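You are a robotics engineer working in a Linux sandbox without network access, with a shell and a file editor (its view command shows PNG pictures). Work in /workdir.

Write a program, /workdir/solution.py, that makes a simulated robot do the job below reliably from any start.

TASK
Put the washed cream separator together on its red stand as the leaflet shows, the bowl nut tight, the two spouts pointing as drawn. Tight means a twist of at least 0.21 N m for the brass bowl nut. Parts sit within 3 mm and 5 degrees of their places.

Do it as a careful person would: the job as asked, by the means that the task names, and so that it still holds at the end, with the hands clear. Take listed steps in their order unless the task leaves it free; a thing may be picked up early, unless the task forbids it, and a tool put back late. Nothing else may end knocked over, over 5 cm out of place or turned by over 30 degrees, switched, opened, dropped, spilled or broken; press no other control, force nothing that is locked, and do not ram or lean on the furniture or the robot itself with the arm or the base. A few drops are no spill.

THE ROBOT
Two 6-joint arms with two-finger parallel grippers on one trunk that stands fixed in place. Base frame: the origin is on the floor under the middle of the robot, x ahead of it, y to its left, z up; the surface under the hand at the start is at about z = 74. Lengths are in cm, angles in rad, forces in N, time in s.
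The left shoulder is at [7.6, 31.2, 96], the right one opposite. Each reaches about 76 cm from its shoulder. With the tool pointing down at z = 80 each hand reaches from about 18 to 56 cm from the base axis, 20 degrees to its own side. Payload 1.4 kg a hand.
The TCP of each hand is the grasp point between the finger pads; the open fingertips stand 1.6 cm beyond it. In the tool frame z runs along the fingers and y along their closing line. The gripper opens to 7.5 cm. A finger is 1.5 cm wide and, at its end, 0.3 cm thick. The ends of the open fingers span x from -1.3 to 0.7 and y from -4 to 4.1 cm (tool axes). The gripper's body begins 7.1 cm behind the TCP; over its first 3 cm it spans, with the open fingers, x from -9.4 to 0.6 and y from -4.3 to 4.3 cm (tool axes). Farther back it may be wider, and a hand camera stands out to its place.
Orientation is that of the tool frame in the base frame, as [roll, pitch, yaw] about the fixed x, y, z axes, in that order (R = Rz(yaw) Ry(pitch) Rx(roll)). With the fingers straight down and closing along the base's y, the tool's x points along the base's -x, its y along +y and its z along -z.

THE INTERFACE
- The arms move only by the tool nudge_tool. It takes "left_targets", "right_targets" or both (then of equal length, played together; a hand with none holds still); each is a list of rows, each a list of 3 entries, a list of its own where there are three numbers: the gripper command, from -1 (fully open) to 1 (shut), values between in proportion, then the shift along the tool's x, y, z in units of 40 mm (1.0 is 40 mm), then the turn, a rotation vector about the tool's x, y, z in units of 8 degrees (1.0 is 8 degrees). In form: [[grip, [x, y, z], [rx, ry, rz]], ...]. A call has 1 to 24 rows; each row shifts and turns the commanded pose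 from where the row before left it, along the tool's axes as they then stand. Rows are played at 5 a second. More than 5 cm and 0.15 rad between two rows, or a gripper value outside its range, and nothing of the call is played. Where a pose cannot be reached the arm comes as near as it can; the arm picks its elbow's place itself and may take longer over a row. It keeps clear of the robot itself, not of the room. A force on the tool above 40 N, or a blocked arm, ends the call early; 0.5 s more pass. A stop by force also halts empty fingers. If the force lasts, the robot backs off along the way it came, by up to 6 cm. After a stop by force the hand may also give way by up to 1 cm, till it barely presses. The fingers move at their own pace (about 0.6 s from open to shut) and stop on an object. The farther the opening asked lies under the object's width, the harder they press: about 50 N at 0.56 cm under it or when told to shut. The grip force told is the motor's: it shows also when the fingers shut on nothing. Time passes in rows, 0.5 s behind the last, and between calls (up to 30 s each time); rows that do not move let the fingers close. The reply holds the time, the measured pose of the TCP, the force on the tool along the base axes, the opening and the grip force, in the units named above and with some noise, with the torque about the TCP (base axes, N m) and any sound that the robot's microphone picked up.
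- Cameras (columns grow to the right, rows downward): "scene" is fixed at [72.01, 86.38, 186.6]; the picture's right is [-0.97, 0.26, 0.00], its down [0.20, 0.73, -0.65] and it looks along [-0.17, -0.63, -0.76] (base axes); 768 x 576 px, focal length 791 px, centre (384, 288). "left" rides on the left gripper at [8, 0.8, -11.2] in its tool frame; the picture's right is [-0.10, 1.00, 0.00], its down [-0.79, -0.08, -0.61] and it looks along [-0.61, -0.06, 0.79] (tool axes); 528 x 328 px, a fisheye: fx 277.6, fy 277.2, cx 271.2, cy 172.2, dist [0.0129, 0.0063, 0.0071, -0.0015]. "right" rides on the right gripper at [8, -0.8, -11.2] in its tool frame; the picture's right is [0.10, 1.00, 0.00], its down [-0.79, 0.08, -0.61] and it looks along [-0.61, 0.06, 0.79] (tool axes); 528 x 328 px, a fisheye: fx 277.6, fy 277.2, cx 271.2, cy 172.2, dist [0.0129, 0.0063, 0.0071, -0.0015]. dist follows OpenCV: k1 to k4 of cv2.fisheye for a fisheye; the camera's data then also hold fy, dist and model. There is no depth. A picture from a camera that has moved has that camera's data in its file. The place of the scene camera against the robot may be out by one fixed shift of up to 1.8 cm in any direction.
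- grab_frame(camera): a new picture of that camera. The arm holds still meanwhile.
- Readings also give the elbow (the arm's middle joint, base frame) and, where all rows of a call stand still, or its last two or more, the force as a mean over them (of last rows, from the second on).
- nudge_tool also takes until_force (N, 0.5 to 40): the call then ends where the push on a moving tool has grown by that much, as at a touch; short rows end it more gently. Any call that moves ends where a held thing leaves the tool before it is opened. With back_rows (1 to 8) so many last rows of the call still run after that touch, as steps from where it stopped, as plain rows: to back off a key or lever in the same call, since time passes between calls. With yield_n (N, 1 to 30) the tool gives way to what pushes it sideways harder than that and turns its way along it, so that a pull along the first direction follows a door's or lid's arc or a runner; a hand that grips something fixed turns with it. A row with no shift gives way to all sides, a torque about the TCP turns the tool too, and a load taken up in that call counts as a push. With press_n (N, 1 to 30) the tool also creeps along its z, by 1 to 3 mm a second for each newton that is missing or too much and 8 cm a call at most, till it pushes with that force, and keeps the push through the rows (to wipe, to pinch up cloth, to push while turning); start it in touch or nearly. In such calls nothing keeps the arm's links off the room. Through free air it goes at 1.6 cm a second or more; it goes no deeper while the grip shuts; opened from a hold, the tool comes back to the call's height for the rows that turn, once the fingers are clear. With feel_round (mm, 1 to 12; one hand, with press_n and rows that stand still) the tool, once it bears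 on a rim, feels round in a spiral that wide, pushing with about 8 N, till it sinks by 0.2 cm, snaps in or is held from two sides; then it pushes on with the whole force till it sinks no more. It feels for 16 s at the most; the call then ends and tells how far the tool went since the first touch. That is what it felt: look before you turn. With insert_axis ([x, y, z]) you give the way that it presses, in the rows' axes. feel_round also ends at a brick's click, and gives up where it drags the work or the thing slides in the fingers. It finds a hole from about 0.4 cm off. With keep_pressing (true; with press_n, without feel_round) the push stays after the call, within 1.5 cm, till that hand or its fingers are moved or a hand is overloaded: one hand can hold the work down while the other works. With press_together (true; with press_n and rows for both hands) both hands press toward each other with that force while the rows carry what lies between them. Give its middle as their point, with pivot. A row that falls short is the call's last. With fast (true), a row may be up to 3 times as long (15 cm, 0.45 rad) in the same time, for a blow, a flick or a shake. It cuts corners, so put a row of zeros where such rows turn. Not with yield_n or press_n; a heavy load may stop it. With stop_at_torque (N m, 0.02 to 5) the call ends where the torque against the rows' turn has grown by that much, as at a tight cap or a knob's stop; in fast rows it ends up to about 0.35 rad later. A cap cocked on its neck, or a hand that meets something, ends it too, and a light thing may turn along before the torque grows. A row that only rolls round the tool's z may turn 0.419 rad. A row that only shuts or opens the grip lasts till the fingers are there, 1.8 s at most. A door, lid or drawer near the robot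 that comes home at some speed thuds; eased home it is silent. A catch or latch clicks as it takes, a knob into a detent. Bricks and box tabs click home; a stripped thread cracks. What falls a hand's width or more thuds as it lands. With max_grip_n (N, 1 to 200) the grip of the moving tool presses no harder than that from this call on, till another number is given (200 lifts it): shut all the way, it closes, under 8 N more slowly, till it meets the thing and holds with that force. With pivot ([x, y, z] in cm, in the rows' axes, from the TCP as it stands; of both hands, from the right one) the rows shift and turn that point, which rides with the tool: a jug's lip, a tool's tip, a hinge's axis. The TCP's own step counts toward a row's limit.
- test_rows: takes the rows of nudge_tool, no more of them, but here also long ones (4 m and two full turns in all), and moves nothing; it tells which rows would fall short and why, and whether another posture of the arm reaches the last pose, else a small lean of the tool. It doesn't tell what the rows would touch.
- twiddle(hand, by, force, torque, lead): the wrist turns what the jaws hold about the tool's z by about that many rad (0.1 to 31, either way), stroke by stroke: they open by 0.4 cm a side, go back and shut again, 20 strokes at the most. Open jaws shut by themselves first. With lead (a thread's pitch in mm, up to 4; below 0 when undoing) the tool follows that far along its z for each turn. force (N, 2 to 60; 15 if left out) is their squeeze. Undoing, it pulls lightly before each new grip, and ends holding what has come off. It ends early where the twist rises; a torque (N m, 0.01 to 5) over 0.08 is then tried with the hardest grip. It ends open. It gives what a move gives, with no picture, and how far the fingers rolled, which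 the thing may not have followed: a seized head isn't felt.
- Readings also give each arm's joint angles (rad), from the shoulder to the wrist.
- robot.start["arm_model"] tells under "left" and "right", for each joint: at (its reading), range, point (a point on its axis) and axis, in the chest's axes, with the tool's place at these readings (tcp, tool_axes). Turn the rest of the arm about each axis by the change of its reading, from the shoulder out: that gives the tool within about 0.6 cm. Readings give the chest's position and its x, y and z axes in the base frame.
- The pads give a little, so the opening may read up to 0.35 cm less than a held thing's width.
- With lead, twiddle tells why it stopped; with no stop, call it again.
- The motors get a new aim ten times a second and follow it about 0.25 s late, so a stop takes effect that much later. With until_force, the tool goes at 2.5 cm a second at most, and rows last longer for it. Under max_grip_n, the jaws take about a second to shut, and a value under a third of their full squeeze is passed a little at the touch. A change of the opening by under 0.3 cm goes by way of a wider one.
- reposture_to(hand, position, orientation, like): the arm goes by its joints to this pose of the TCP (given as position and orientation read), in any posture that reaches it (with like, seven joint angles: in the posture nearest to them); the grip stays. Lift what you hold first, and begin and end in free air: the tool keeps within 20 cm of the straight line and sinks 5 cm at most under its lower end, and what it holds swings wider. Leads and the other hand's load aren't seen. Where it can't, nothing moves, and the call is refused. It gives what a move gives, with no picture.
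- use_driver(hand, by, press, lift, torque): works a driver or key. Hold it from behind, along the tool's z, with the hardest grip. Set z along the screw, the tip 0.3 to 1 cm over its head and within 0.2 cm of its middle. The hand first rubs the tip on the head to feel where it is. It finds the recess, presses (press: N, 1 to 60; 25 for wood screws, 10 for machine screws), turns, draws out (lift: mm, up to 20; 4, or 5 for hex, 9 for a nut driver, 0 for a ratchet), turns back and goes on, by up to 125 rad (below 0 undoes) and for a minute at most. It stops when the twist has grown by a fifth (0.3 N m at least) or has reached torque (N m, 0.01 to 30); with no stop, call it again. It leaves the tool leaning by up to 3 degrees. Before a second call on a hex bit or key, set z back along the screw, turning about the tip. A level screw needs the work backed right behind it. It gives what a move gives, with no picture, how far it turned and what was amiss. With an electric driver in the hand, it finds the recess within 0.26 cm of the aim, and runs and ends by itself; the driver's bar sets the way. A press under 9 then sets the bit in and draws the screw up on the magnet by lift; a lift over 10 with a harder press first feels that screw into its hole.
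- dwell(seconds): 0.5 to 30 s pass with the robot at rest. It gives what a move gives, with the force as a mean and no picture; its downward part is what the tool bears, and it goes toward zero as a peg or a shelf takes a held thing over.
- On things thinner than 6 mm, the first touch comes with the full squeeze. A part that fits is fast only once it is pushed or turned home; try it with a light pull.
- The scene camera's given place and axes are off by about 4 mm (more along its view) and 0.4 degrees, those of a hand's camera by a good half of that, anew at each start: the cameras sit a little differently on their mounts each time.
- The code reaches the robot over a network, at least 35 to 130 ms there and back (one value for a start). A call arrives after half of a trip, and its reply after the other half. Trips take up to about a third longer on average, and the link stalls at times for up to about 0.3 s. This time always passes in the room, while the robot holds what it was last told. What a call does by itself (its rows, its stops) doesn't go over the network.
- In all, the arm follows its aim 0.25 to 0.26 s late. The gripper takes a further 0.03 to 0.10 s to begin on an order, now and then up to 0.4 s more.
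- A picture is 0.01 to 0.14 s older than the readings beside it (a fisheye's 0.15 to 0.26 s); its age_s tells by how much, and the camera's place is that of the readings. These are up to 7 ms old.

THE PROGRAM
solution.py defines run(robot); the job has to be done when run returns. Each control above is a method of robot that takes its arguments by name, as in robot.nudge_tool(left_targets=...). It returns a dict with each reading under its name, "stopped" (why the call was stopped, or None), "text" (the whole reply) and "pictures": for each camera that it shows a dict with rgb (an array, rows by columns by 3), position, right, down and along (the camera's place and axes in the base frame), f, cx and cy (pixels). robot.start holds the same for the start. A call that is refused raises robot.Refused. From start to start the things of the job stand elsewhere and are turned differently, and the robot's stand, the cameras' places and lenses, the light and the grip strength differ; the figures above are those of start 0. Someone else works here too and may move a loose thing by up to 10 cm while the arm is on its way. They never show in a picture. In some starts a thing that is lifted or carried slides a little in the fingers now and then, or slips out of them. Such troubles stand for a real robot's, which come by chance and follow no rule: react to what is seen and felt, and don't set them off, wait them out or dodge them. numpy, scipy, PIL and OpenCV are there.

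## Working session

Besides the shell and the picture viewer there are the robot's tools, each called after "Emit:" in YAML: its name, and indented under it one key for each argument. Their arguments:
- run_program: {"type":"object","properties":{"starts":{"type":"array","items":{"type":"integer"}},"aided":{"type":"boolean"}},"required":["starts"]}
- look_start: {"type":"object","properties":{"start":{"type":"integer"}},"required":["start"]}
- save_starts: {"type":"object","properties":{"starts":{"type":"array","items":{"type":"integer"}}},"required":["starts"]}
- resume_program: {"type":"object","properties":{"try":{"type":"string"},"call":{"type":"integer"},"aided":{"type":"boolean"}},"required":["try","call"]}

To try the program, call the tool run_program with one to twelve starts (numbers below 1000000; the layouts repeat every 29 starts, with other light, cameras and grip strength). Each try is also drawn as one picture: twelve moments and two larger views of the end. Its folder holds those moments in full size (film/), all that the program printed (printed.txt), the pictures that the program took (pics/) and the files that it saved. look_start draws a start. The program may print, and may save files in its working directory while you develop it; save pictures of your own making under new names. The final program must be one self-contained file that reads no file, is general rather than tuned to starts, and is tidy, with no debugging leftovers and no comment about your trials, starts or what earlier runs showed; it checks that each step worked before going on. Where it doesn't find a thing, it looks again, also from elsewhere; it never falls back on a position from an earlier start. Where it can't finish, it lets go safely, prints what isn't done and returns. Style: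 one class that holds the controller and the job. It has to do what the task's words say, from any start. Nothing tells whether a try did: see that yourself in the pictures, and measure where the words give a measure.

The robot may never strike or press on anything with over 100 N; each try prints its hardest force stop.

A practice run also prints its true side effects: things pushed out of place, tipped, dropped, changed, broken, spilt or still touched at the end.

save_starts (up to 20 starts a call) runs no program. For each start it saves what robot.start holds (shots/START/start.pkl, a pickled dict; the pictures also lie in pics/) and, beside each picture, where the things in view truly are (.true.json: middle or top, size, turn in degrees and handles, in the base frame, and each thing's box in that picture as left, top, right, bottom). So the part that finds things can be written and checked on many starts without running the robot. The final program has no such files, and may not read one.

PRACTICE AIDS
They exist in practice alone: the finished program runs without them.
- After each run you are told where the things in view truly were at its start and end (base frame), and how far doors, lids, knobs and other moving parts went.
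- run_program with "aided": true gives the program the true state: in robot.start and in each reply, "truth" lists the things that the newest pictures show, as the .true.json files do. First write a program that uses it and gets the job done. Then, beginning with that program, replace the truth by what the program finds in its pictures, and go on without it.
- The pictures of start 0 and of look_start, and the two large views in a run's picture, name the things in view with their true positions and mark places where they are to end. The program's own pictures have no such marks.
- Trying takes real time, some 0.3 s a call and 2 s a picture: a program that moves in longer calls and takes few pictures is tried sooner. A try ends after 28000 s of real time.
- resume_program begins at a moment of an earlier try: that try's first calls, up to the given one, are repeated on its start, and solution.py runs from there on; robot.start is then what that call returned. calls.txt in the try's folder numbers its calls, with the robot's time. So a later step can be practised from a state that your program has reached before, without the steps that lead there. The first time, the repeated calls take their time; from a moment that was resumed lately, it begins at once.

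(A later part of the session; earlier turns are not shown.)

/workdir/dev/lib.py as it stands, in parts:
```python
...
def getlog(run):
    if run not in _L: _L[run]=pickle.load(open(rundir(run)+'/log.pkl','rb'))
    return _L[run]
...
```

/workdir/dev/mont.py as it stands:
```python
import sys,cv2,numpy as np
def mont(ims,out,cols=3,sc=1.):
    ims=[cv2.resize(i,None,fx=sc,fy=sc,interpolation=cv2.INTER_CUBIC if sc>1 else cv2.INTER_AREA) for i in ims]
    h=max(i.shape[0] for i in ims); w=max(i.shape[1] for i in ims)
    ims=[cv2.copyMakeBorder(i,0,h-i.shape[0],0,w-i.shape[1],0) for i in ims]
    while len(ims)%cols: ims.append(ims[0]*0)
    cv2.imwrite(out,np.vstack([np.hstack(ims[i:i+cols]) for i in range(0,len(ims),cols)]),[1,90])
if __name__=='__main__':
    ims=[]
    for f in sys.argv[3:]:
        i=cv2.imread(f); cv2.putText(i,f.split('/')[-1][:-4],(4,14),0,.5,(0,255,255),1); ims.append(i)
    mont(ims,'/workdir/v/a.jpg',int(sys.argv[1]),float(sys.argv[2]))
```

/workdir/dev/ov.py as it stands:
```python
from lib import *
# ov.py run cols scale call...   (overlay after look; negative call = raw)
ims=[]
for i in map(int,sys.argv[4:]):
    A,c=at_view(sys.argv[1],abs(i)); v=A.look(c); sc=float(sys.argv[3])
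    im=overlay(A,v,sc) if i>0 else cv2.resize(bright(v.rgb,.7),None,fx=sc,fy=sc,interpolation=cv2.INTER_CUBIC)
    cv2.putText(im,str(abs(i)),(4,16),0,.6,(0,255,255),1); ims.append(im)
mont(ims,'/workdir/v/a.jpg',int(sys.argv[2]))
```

Emit:
run_program:
  starts: [26,5,7,12]
  aided: true

```text
start 26: the program ran to its end; ended at 287 s after 130 calls; force stops 0; side effects: none; picture: runs/022_start26/film.png
truly, at the start (base frame, cm): bowl base middle [51.7, -46.8, 78.4], turned -5.0 degrees; black sealing ring middle [27.1, -22.3, 75.6], turned -131.0 degrees; disc holder middle [20.4, -28.3, 76.3], turned -143.0 degrees; silver disc middle [53.6, 3.0, 77.7], turned -134.0 degrees; silver disc middle [47.8, -3.1, 77.7], turned -134.0 degrees; silver disc middle [36.2, -15.2, 77.7], turned -134.0 degrees; silver disc middle [59.7, -2.8, 77.7], turned -134.0 degrees; silver disc middle [53.9, -8.9, 77.7], turned -134.0 degrees; silver disc middle [48.1, -14.9, 77.7], turned -134.0 degrees; brass disc middle [42.0, -9.1, 78.2], turned -134.0 degrees; bowl hood middle [60.3, -38.4, 77.0], turned -134.0 degrees; white milk spout middle [65.4, -20.6, 77.3], turned -20.0 degrees; yellow cream spout middle [16.4, -48.0, 76.0], turned -172.0 degrees; blue float chamber middle [37.6, -55.4, 75.8], turned -21.0 degrees; orange float middle [26.0, -36.2, 75.0], turned -38.0 degrees; milk tank middle [28.4, -73.7, 78.2], turned -134.0 degrees
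truly, at the end (base frame, cm): bowl base middle [39.7, -35.4, 86.2], turned 1.0 degrees; black sealing ring middle [27.1, -22.3, 75.6], turned -131.0 degrees; disc holder middle [20.4, -28.3, 76.3], turned -143.0 degrees; silver disc middle [53.6, 3.0, 77.7], turned -134.0 degrees; silver disc middle [47.8, -3.1, 77.7], turned -134.0 degrees; silver disc middle [36.2, -15.2, 77.7], turned -134.0 degrees; silver disc middle [59.7, -2.8, 77.7], turned -134.0 degrees; silver disc middle [53.9, -8.9, 77.7], turned -134.0 degrees; silver disc middle [48.1, -14.9, 77.7], turned -134.0 degrees; brass disc middle [42.0, -9.1, 78.2], turned -134.0 degrees; bowl hood middle [60.3, -38.4, 77.0], turned -134.0 degrees; white milk spout middle [65.4, -20.6, 77.3], turned -20.0 degrees; yellow cream spout middle [16.4, -48.0, 76.0], turned -172.0 degrees; blue float chamber middle [37.6, -55.4, 75.8], turned -21.0 degrees; orange float middle [26.0, -36.2, 75.0], turned -38.0 degrees; milk tank middle [28.4, -73.7, 78.2], turned -134.0 degrees
table 1 0.04/4 0.03/5 0.04/12 -0.01/3 -0.04/2 -0.06/3 0.34 0.19 -0.03) tilt1 -2.0
table 10 0.09/9 0.18/11 0.12/11 -0.09/15 -0.15/11 -0.09/11 0.11 0.29 -0.03) tilt0 -2.0
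table 20 0.19/20 0.11/20 0.21/21 -0.17/21 -0.12/21 -0.18/21 1.09 0.51 -0.04) tilt0 -6.0
table 29 0.19/26 0.09/26 0.06/26 -0.07/27 -0.09/26 -0.12/26 1.29 0.60 -0.04) tilt0 -10.0
the base is not where it was
pin 1 0.02/-1 0.04/-1 0.03/-2 -0.06/1 -0.03/0 -0.05/-0 1.46 11.59 7.77) tilt0 1.0
pin 10 0.04/0 0.01/-2 0.03/7 -0.05/10 -0.08/13 -0.08/13 1.46 11.60 7.77) tilt0 1.0
pin 20 0.06/19 0.06/22 0.12/21 -0.08/22 -0.03/21 -0.07/21 1.45 11.60 7.77) tilt0 1.0
pin 29 0.08/27 0.08/29 0.08/30 -0.17/29 -0.10/29 -0.15/29 1.44 11.60 7.77) tilt0 1.0
calls 130 real 437 cpu 129

start 5: the program ran to its end; ended at 845 s after 365 calls; force stops 0; side effects: none; picture: runs/022_start5/film.png
truly, at the start (base frame, cm): bowl base middle [48.2, -12.8, 78.4], turned 62.0 degrees; black sealing ring middle [31.8, 5.8, 75.6], turned -80.0 degrees; disc holder middle [32.8, -5.8, 76.3], turned 18.0 degrees; silver disc middle [30.4, 40.9, 77.7], turned -89.0 degrees; silver disc middle [30.5, 32.5, 77.7], turned -89.0 degrees; silver disc middle [30.9, 15.7, 77.7], turned -89.0 degrees; silver disc middle [38.8, 41.1, 77.7], turned -89.0 degrees; silver disc middle [38.9, 32.7, 77.7], turned -89.0 degrees; silver disc middle [39.1, 24.3, 77.7], turned -89.0 degrees; brass disc middle [30.7, 24.1, 78.2], turned -89.0 degrees; bowl hood middle [60.6, 5.4, 77.0], turned -150.0 degrees; white milk spout middle [54.9, 28.0, 77.3], turned 89.0 degrees; yellow cream spout middle [38.1, -32.6, 76.0], turned 10.0 degrees; blue float chamber middle [62.6, -13.6, 75.8], turned 77.0 degrees; orange float middle [52.9, -26.3, 75.0], turned -127.0 degrees; milk tank middle [70.0, -33.3, 78.2], turned -8.0 degrees
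truly, at the end (base frame, cm): bowl base middle [48.0, 3.0, 86.2], turned 79.0 degrees; black sealing ring middle [48.0, 3.1, 82.8], turned -64.0 degrees; bowl hood middle [48.1, 2.9, 86.1], turned -164.0 degrees; white milk spout middle [54.9, 28.0, 77.3], turned 89.0 degrees; yellow cream spout middle [38.1, -32.6, 76.0], turned 10.0 degrees; blue float chamber middle [62.6, -13.6, 75.8], turned 77.0 degrees; orange float middle [52.9, -26.3, 75.0], turned -127.0 degrees; milk tank middle [70.0, -33.3, 78.2], turned -8.0 degrees; black tank stopper middle [39.3, 15.9, 80.1], turned -89.0 degrees; brass bowl nut middle [48.0, 3.0, 90.6], turned -93.0 degrees; ring rest middle [31.9, 5.9, 74.7], turned -81.0 degrees; peg board middle [34.8, 28.4, 76.5], turned -89.0 degrees; separator leaflet middle [82.5, 2.7, 87.3], turned -86.0 degrees; wooden linen tray middle [45.0, 64.0, 75.7], turned -90.0 degrees
base(48.68 3.07 81.88) TRUE(-0.58 -0.07 -0.08) tilt0
ring(48.46 3.04 82.43) TRUE(-0.46 0.06 0.17) tilt0
holder(48.44 2.83 83.22) TRUE(-0.44 0.07 -0.22) tilt0
silver disc(48.41 2.70 83.57) TRUE(-0.41 0.20 -0.17) tilt0
silver disc(48.32 2.75 83.95) TRUE(-0.32 0.25 -0.15) tilt0
silver disc(48.32 2.75 84.26) TRUE(-0.32 0.25 -0.06) tilt0
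silver disc(48.34 2.70 84.71) TRUE(-0.44 0.30 -0.11) tilt0
silver disc(48.38 2.71 85.09) TRUE(-0.38 0.39 -0.19) tilt0
silver disc(48.37 2.74 85.48) TRUE(-0.37 0.26 -0.18) tilt0
brass disc(48.35 2.72 85.76) TRUE(-0.35 0.38 -0.06) tilt0
hood(48.28 2.73 83.22) TRUE(-0.18 0.17 -0.12) tilt0
nut(48.37 2.75 90.05)
calls 365 real 1221 cpu 322

start 7: the program ran to its end; ended at 794 s after 346 calls; force stops 0; side effects: none; picture: runs/022_start7/film.png
truly, at the start (base frame, cm): bowl base middle [69.7, -12.2, 78.4], turned 76.0 degrees; black sealing ring middle [36.3, -12.2, 75.6], turned -83.0 degrees; disc holder middle [35.8, -30.4, 76.3], turned 21.0 degrees; silver disc middle [38.3, 25.4, 77.7], turned -93.0 degrees; silver disc middle [38.0, 17.0, 77.7], turned -93.0 degrees; silver disc middle [37.2, 0.2, 77.7], turned -93.0 degrees; silver disc middle [46.7, 25.0, 77.7], turned -93.0 degrees; silver disc middle [46.4, 16.6, 77.7], turned -93.0 degrees; silver disc middle [46.0, 8.2, 77.7], turned -93.0 degrees; brass disc middle [37.6, 8.6, 78.2], turned -93.0 degrees; bowl hood middle [62.8, 0.0, 77.0], turned 47.0 degrees; white milk spout middle [64.0, 16.1, 77.3], turned 176.0 degrees; yellow cream spout middle [37.2, -47.0, 76.0], turned -153.0 degrees; blue float chamber middle [57.7, -31.4, 75.8], turned -84.0 degrees; orange float middle [70.1, -24.0, 75.0], turned 17.0 degrees; milk tank middle [76.5, -48.7, 78.2], turned -97.0 degrees
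truly, at the end (base frame, cm): bowl base middle [53.0, -12.1, 86.2], turned 64.0 degrees; black sealing ring middle [52.9, -12.1, 82.8], turned -96.0 degrees; bowl hood middle [53.0, -12.1, 86.1], turned 62.0 degrees; white milk spout middle [64.0, 16.1, 77.3], turned 176.0 degrees; yellow cream spout middle [37.2, -47.0, 76.0], turned -153.0 degrees; blue float chamber middle [57.7, -31.4, 75.8], turned -84.0 degrees; orange float middle [70.1, -24.0, 75.0], turned 17.0 degrees; milk tank middle [76.5, -48.7, 78.2], turned -97.0 degrees; black tank stopper middle [45.6, -0.1, 80.1], turned -93.0 degrees; brass bowl nut middle [53.0, -12.1, 90.6], turned 5.0 degrees; ring rest middle [36.3, -12.2, 74.7], turned -83.0 degrees; peg board middle [42.0, 12.6, 76.5], turned -93.0 degrees; separator leaflet middle [88.1, -13.2, 87.3], turned -90.0 degrees; wooden linen tray middle [50.0, 49.0, 75.7], turned -90.0 degrees
base(52.24 -11.89 81.88) TRUE(0.76 -0.11 -0.08) tilt0
ring(51.98 -12.08 82.54) TRUE(0.72 -0.12 -0.04) tilt4
holder(51.96 -12.05 83.37) TRUE(1.04 0.15 -0.37) tilt0
silver disc(52.05 -12.02 83.56) TRUE(0.85 0.02 -0.16) tilt0
silver disc(52.06 -12.07 83.94) TRUE(0.84 -0.03 -0.14) tilt0
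silver disc(52.21 -11.97 84.31) TRUE(0.79 -0.13 -0.11) tilt0
silver disc(52.14 -12.01 84.74) TRUE(0.76 0.01 -0.14) tilt0
silver disc(52.11 -12.01 85.11) TRUE(0.79 0.01 -0.21) tilt0
silver disc(52.07 -12.05 85.54) TRUE(0.83 0.15 -0.24) tilt0
brass disc(52.08 -12.03 85.80) TRUE(0.82 0.03 -0.10) tilt0
hood(52.21 -12.06 83.22) TRUE(0.89 0.06 -0.12) tilt0
nut(52.26 -12.11 90.12)
calls 346 real 1179 cpu 319

start 12: the program ran to its end; ended at 213 s after 77 calls; force stops 0; side effects: sep holder is still touched; picture: runs/022_start12/film.png
truly, at the start (base frame, cm): bowl base middle [62.4, 24.4, 78.4], turned 68.0 degrees; black sealing ring middle [43.7, 10.0, 75.6], turned -81.0 degrees; disc holder middle [40.2, -7.8, 76.3], turned -114.0 degrees; silver disc middle [43.3, 45.6, 77.7], turned -92.0 degrees; silver disc middle [42.9, 37.2, 77.7], turned -92.0 degrees; silver disc middle [42.3, 20.4, 77.7], turned -92.0 degrees; silver disc middle [51.7, 45.3, 77.7], turned -92.0 degrees; silver disc middle [51.3, 36.9, 77.7], turned -92.0 degrees; silver disc middle [51.0, 28.5, 77.7], turned -92.0 degrees; brass disc middle [42.6, 28.8, 78.2], turned -92.0 degrees; bowl hood middle [73.4, 17.6, 77.0], turned 158.0 degrees; white milk spout middle [79.7, 37.9, 77.3], turned -146.0 degrees; yellow cream spout middle [44.9, -26.1, 76.0], turned 51.0 degrees; blue float chamber middle [65.6, -7.4, 75.8], turned 121.0 degrees; orange float middle [51.8, -5.7, 75.0], turned -59.0 degrees; milk tank middle [71.5, -25.5, 78.2], turned -90.0 degrees
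truly, at the end (base frame, cm): bowl base middle [58.1, 8.0, 86.2], turned 53.0 degrees; black sealing ring middle [58.0, 8.1, 82.8], turned -80.0 degrees; disc holder middle [40.1, -7.6, 76.9], turned -123.0 degrees; silver disc middle [43.3, 45.6, 77.7], turned -92.0 degrees; silver disc middle [42.9, 37.2, 77.7], turned -92.0 degrees; silver disc middle [42.3, 20.4, 77.7], turned -92.0 degrees; silver disc middle [51.7, 45.3, 77.7], turned -92.0 degrees; silver disc middle [51.3, 36.9, 77.7], turned -92.0 degrees; silver disc middle [51.0, 28.5, 77.7], turned -92.0 degrees; brass disc middle [42.6, 28.8, 78.2], turned -92.0 degrees; bowl hood middle [73.4, 17.6, 77.0], turned 158.0 degrees; white milk spout middle [79.7, 37.9, 77.3], turned -146.0 degrees; yellow cream spout middle [44.9, -26.1, 76.0], turned 51.0 degrees; blue float chamber middle [65.6, -7.4, 75.8], turned 121.0 degrees; orange float middle [51.8, -5.7, 75.0], turned -59.0 degrees; milk tank middle [71.5, -25.5, 78.2], turned -90.0 degrees
base(57.43 8.02 81.96) TRUE(0.67 -0.02 -0.16) tilt0
ring(57.66 8.10 82.57) TRUE(0.34 -0.00 0.03) tilt0
the holder is not in the fingers
Traceback (most recent call last):
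  File "solution.py", line 1513, in run
    try: job(A)
         ~~~^^^
  File "solution.py", line 1536, in job
    A.fit(step); t=A.focus; A.ckpt(str(k)); print(A.versus(t))
    ~~~~~^^^^^^
  File "solution.py", line 1436, in fit
    raise Unfinished(step.kind)
<run_path>.Unfinished: holder

calls 77 real 359 cpu 111
```

```bash
cd /workdir; tail -12 runs/022_start12/trace.txt | cut -c1-220; grep -h "LOOK" runs/022_start5/trace.txt runs/022_start7/trace.txt | grep -v "lost \[\]" | cut -c1-170 | head -30
```

```text
77 LOOK left ok 5 lost ['holder-'] False - holder(39.57 -7.81 76.33) lean0.2 TRUE(0.53 0.21 -1.83) tilt0
Traceback (most recent call last):
  File "solution.py", line 1513, in run
    try: job(A)
         ~~~^^^
  File "solution.py", line 1536, in job
    A.fit(step); t=A.focus; A.ckpt(str(k)); print(A.versus(t))
    ~~~~~^^^^^^
  File "solution.py", line 1436, in fit
    raise Unfinished(step.kind)
<run_path>.Unfinished: holder

229 LOOK left ok 12 lost ['silver disc0.25'] True 0.54 silver disc(48.31 2.68 84.89) lean0.6 TRUE(-0.41 0.32 -0.09) tilt0
232 LOOK left ok 13 lost ['silver disc0.27'] True 0.54 silver disc(48.34 2.70 84.71) TRUE(-0.44 0.30 -0.11) tilt0
256 LOOK left ok 11 lost ['silver disc0.23', 'silver disc0.23'] True 0.49 silver disc(48.39 2.74 85.21) lean0.6 TRUE(-0.39 0.36 -0.11) tilt0
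270 LOOK left ok 12 lost ['silver disc0.21'] True 0.66 silver disc(48.18 2.68 93.04) lean1.0 TRUE(-0.38 0.32 -0.24) tilt1
283 LOOK left ok 14 lost ['silver disc0.23'] True 0.53 silver disc(48.40 2.72 85.76) lean0.4 TRUE(-0.40 0.28 -0.06) tilt0
286 LOOK left ok 13 lost ['silver disc0.22'] True 0.45 silver disc(48.37 2.74 85.48) TRUE(-0.37 0.26 -0.18) tilt0
299 LOOK right ok 12 lost ['silver disc0.25'] True 0.62 brass disc(48.58 2.55 92.65) lean0.6 TRUE(-0.38 0.35 -0.15) tilt0
307 LOOK right ok 14 lost ['silver disc0.28'] True 0.58 brass disc(48.37 2.74 86.21) lean0.3 TRUE(-0.37 0.36 -0.11) tilt0
310 LOOK right ok 10 lost ['silver disc0.24'] True 0.63 brass disc(48.35 2.72 85.76) TRUE(-0.35 0.38 -0.06) tilt0
25 LOOK right ok 3 lost ['yellow spout0.09'] True 0.59 base(69.35 -12.01 74.02) TRUE(0.35 -0.19 -0.02) tilt0
32 LOOK right ok 5 lost ['yellow spout0.07', 'holder0.10'] True 0.68 base(68.66 -12.18 75.65) lean0.5 TRUE(0.64 -0.02 -0.15) tilt1
177 LOOK left ok 11 lost ['silver disc0.28'] True 0.50 silver disc(52.21 -11.98 84.58) lean0.4 TRUE(0.79 -0.12 -0.18) tilt2
194 LOOK right ok 13 lost ['silver disc0.27'] True 0.68 silver disc(52.04 -12.04 92.52) lean0.1 TRUE(0.56 -0.06 -0.12) tilt1
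196 LOOK right ok 14 lost ['silver disc0.71'] True 0.67 silver disc(52.35 -11.83 91.18) lean0.3 TRUE(0.55 -0.17 -0.18) tilt1
213 LOOK right ok 13 lost ['silver disc0.18', 'silver disc0.21'] True 0.64 silver disc(52.21 -11.94 85.07) lean0.4 TRUE(0.59 -0.06 -0.07) tilt0
216 LOOK right ok 13 lost ['silver disc0.81', 'silver disc0.27'] True 0.55 silver disc(52.14 -12.01 84.74) TRUE(0.76 0.01 -0.14) tilt0
223 LOOK right ok 7 lost ['hood0.23'] True 0.78 silver disc(36.45 0.30 79.93) lean0.6 TRUE(0.75 -0.20 -0.03) tilt0
225 LOOK right ok 15 lost ['silver disc0.76'] True 0.71 silver disc(52.04 -12.12 92.58) lean0.3 TRUE(0.66 -0.08 -0.18) tilt1
227 LOOK right ok 14 lost ['silver disc0.76', 'silver disc0.28'] True 0.75 silver disc(52.24 -11.99 91.23) lean0.3 TRUE(0.66 -0.11 -0.13) tilt1
244 LOOK right ok 14 lost ['silver disc0.28', 'hood0.26'] True 0.64 silver disc(52.12 -11.93 85.37) lean0.5 TRUE(0.68 -0.07 -0.17) tilt1
247 LOOK right ok 14 lost ['silver disc0.81', 'silver disc0.20'] True 0.62 silver disc(52.11 -12.01 85.11) TRUE(0.79 0.01 -0.21) tilt0
256 LOOK right ok 13 lost ['silver disc0.77', 'silver disc0.20'] True 0.73 silver disc(51.92 -12.31 92.56) lean0.6 TRUE(0.78 0.01 -0.16) tilt1
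258 LOOK right ok 13 lost ['silver disc0.75', 'silver disc0.28', 'silver disc0.26'] True 0.74 silver disc(52.08 -12.02 91.18) lean0.6 TRUE(0.72 0.02 -0.18) tilt1
273 LOOK right ok 15 lost ['hood0.28'] True 0.67 silver disc(52.18 -12.00 85.88) lean0.4 TRUE(0.72 0.10 -0.08) tilt0
276 LOOK right ok 13 lost ['silver disc0.80', 'silver disc0.22'] True 0.53 silver disc(52.07 -12.05 85.54) TRUE(0.83 0.15 -0.24) tilt0
286 LOOK right ok 14 lost ['silver disc0.74', 'silver disc0.19'] True 0.64 brass disc(51.73 -12.06 92.48) lean0.9 TRUE(0.77 -0.04 -0.18) tilt1
288 LOOK right ok 14 lost ['silver disc0.79', 'silver disc0.21'] True 0.64 brass disc(52.15 -11.96 91.20) lean0.7 TRUE(0.75 0.06 -0.10) tilt0
295 LOOK right ok 14 lost ['silver disc0.27', 'silver disc0.17', 'silver disc0.28'] True 0.63 brass disc(52.14 -12.01 86.15) lean0.3 TRUE(0.76 0.01 -0.15) tilt1
298 LOOK right ok 13 lost ['silver disc0.77', 'silver disc0.21'] True 0.66 brass disc(52.08 -12.03 85.80) TRUE(0.82 0.03 -0.10) tilt0
302 LOOK left ok 14 lost ['silver disc0.13'] True 0.38 hood(62.01 -0.03 74.00) TRUE(0.79 0.03 0.00) tilt0
```

```bash
cd /workdir/dev; n=$(grep LOOK ../runs/022_start12/trace.txt | tail -2 | cut -d' ' -f1 | tr '\n' ' '); echo $n; set -- $n; python ov.py 022_start12 2 1.6 -$1 $1 -$2 $2 > /dev/null
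```

```text
72 77
```

View /workdir/v/a.jpg

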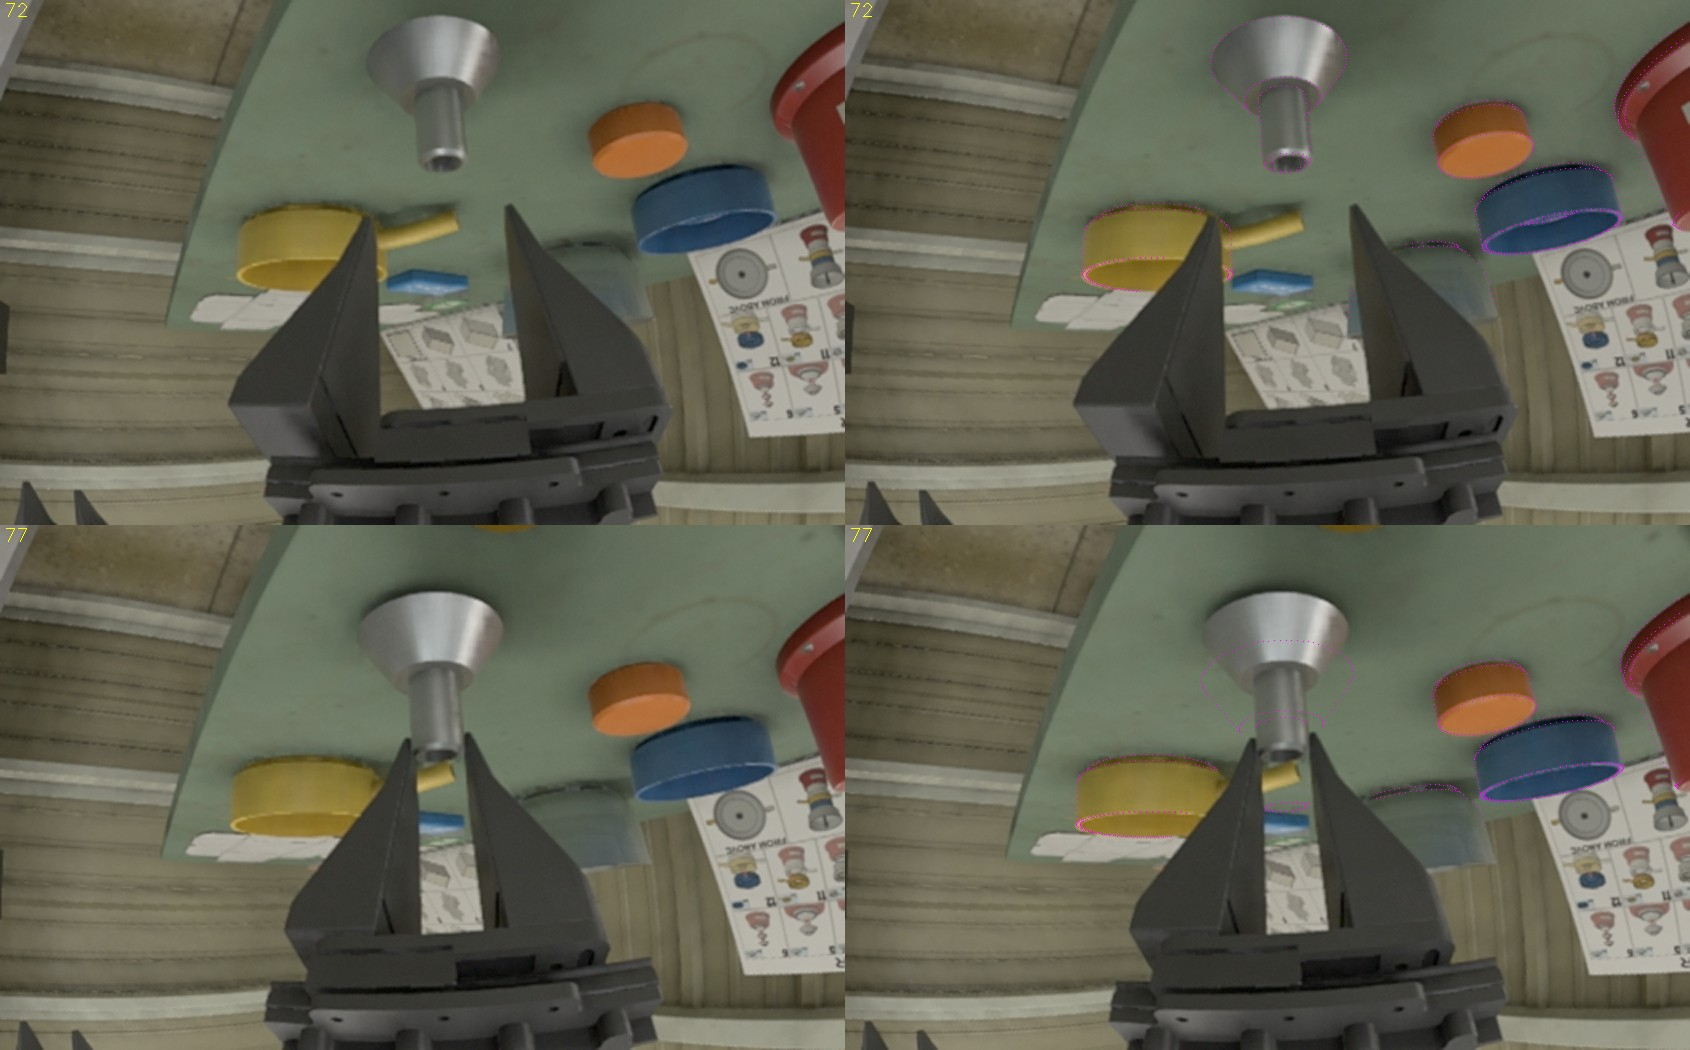

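```bash
cd /workdir; grep -B9 "^77 LOOK" runs/022_start12/trace.txt | cut -c1-200; cd dev; python - <<'E'
from lib import *
L=getlog('022_start12')
for i in (75,76): print(L[i][1], L[i][2]['text'][:900])
E
grep -h "LOOK" ../runs/022_start5/trace.txt ../runs/022_start7/trace.txt | grep "lean" | awk '{for(i=1;i<=NF;i++) if($i ~ /^lean/) {x=substr($i,5)+0; if(x>2.5) print}}' | cut -c1-170
```

```text
CK 1 70
PLAN holder left cost 0.01 tilt 40 askew -2 floor 2.1 (-0.8 0.0 3.6) 1.8s
    route risk 0.00 legs 3 top 94 0.5s
71   l travel (39.1 -7.1 82.2) miss (0.29 0.07 0.17) (-0.4 -0.2 0.1) F(-2 2 1) Tz-0.01 w4.48 g0.1 
72 LOOK left ok 6 lost [] True 0.49 holder(39.62 -7.77 74.02) TRUE(0.58 -0.03 -0.02) tilt0
73   l pick (39.1 -7.1 80.6) miss (-0.07 0.04 0.03) (0.2 0.2 -0.1) F(1 -2 -1) Tz0.03 w4.48 g0.0 
74   l pick (39.1 -7.1 77.7) miss (-0.00 0.06 -0.09) (0.0 0.1 -0.0) F(-4 3 1) Tz0.01 w4.48 g0.1 
75   l shut F(2 -2 2) Tz-0.02 w1.73 g17.2 
76   l pick (39.2 -7.4 80.3) miss (0.10 -0.10 0.26) (-0.4 -0.3 -0.0) F(-1 1 -2) Tz-0.02 w1.7 g19.6 
77 LOOK left ok 5 lost ['holder-'] False - holder(39.57 -7.81 76.33) lean0.2 TRUE(0.53 0.21 -1.83) tilt0
{'left_targets': [[1.0, [0, 0, 0], [0, 0, 0]], [1.0, [0, 0, 0], [0, 0, 0]]], 'max_grip_n': 20} time_s: 211.1
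left_position: [40.0, -7.36, 77.51]
left_orientation: [-3.101, 0.688, 2.344]
left_wrist_force: [1.7, -2.1, 1.9]
left_mean force: [-0.59, 0.49, 1.13]
left_ft_torque: [0.05, 0.09, -0.02]
left_width: 1.73
left_grip_force: 17.2
left_joint angles: [0.822, 0.737, 0.0, 1.798, -0.082, 1.546, 0.019]
left_elbow: [19.31, 15.64, 115.31]
right_position: [18.12, -54.44, 100.26]
right_orientation: [3.119, 0.192, 1.927]
right_wrist_force: [0.1, -0.3, -0.2]
right_mean force: [0.29, -0.51, 0.31]
right_ft_torque: [0.01, 0.01, 0.01]
right_width: 7.5
right_grip_force: 0.1
right_joint angles: [-1.127, -0.007, 0.0, 1.728, 1.227, 1.564, 0.086]
right_elbow: [6.8, -31.6, 122.53]
left joints allow a turn about the tool's z of: [2.094, -2.094]
chest position: [0.02, -0.0, 96.01]
chest axes: [[1.0, 0.0, 0.0], [0.0, 1.0, 0.0], [0.0, 0.0, 1.0]]
{'left_targets': [[1.0, [-0.09846934933225526, -0.004585539479814216, -0.12079891205474702], [-2.0354080257754644e-06, 0.0003365877567942554, -1.2558330674958165e-05]], [1.0, [-0.09847376362064608, -0.004585679961448541, -0.12079364295279227], [-1.9553396474718093e-06, 0.0003335499595480345, -1.2494347240472981e-05]], [1.0, [-0.0984792013384812, -0.004585834861608795, -0.12078842444019777], [-1.868842433292541e-06, 0.0003299744397973202, -1.2412752603849035e-05]], [1.0, [-0.09848569093806248, -0.00458600846706414, -0.12078330459647901], [-1.7733029605460918e-06, 0.00032582807935869275, -1.2314177255114223e-05]], [1.0, [0, 0, 0], [0, 0, 0]], [1.0, [0, 0, 0], [0, 0, 0]], [1.0, [0, 0, 0], [0, 0, 0]]]} time_s: 213.2
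left_position: [39.9, -7.25, 79.75]
left_orientation: [-3.102, 0.679, 2.344]
left_wrist_force: [-0.9, 0.9, -2.5]
left_mean force: [-0.98, 0.7, -2.3]
left_ft_torque: [-0.03, -0.02, -0.02]
left_width: 1.7
left_grip_force: 19.6
left_joint angles: [0.822, 0.681, 0.0, 1.782, 0.0, 1.546, 0.019]
left_elbow: [18.8, 16.32, 116.67]
right_position: [18.13, -54.44, 100.26]
right_orientation: [3.119, 0.192, 1.927]
right_wrist_force: [-0.3, 0.4, 1.0]
right_mean force: [0.12, -0.25, 0.43]
right_ft_torque: [0.01, 0.03, -0.02]
right_width: 7.5
right_grip_force: 0.0
right_joint angles: [-1.127, -0.007, 0.0, 1.728, 1.227, 1.564, 0.086]
right_elbow: [6.8, -31.6, 122.53]
left joints allow a turn about the tool's z of: [2.094, -2.094]
chest position: [0.02, -0.0, 96.01]
chest axes: [[1.0, 0.0, 0.0], [0.0, 1.0, 0.0], [0.0, 0.0, 1.0]]
180 LOOK right ok 12 lost [] True 0.46 silver disc(48.01 2.37 84.69) lean11.2 TRUE(-0.21 0.63 -0.39) tilt7
110 LOOK right ok 5 lost [] True 0.50 silver disc(37.55 25.43 79.65) lean3.6 TRUE(0.65 -0.13 0.05) tilt0
121 LOOK right ok 12 lost [] True 0.48 silver disc(51.63 -12.52 83.71) lean2.7 TRUE(1.27 0.52 -0.21) tilt4
```

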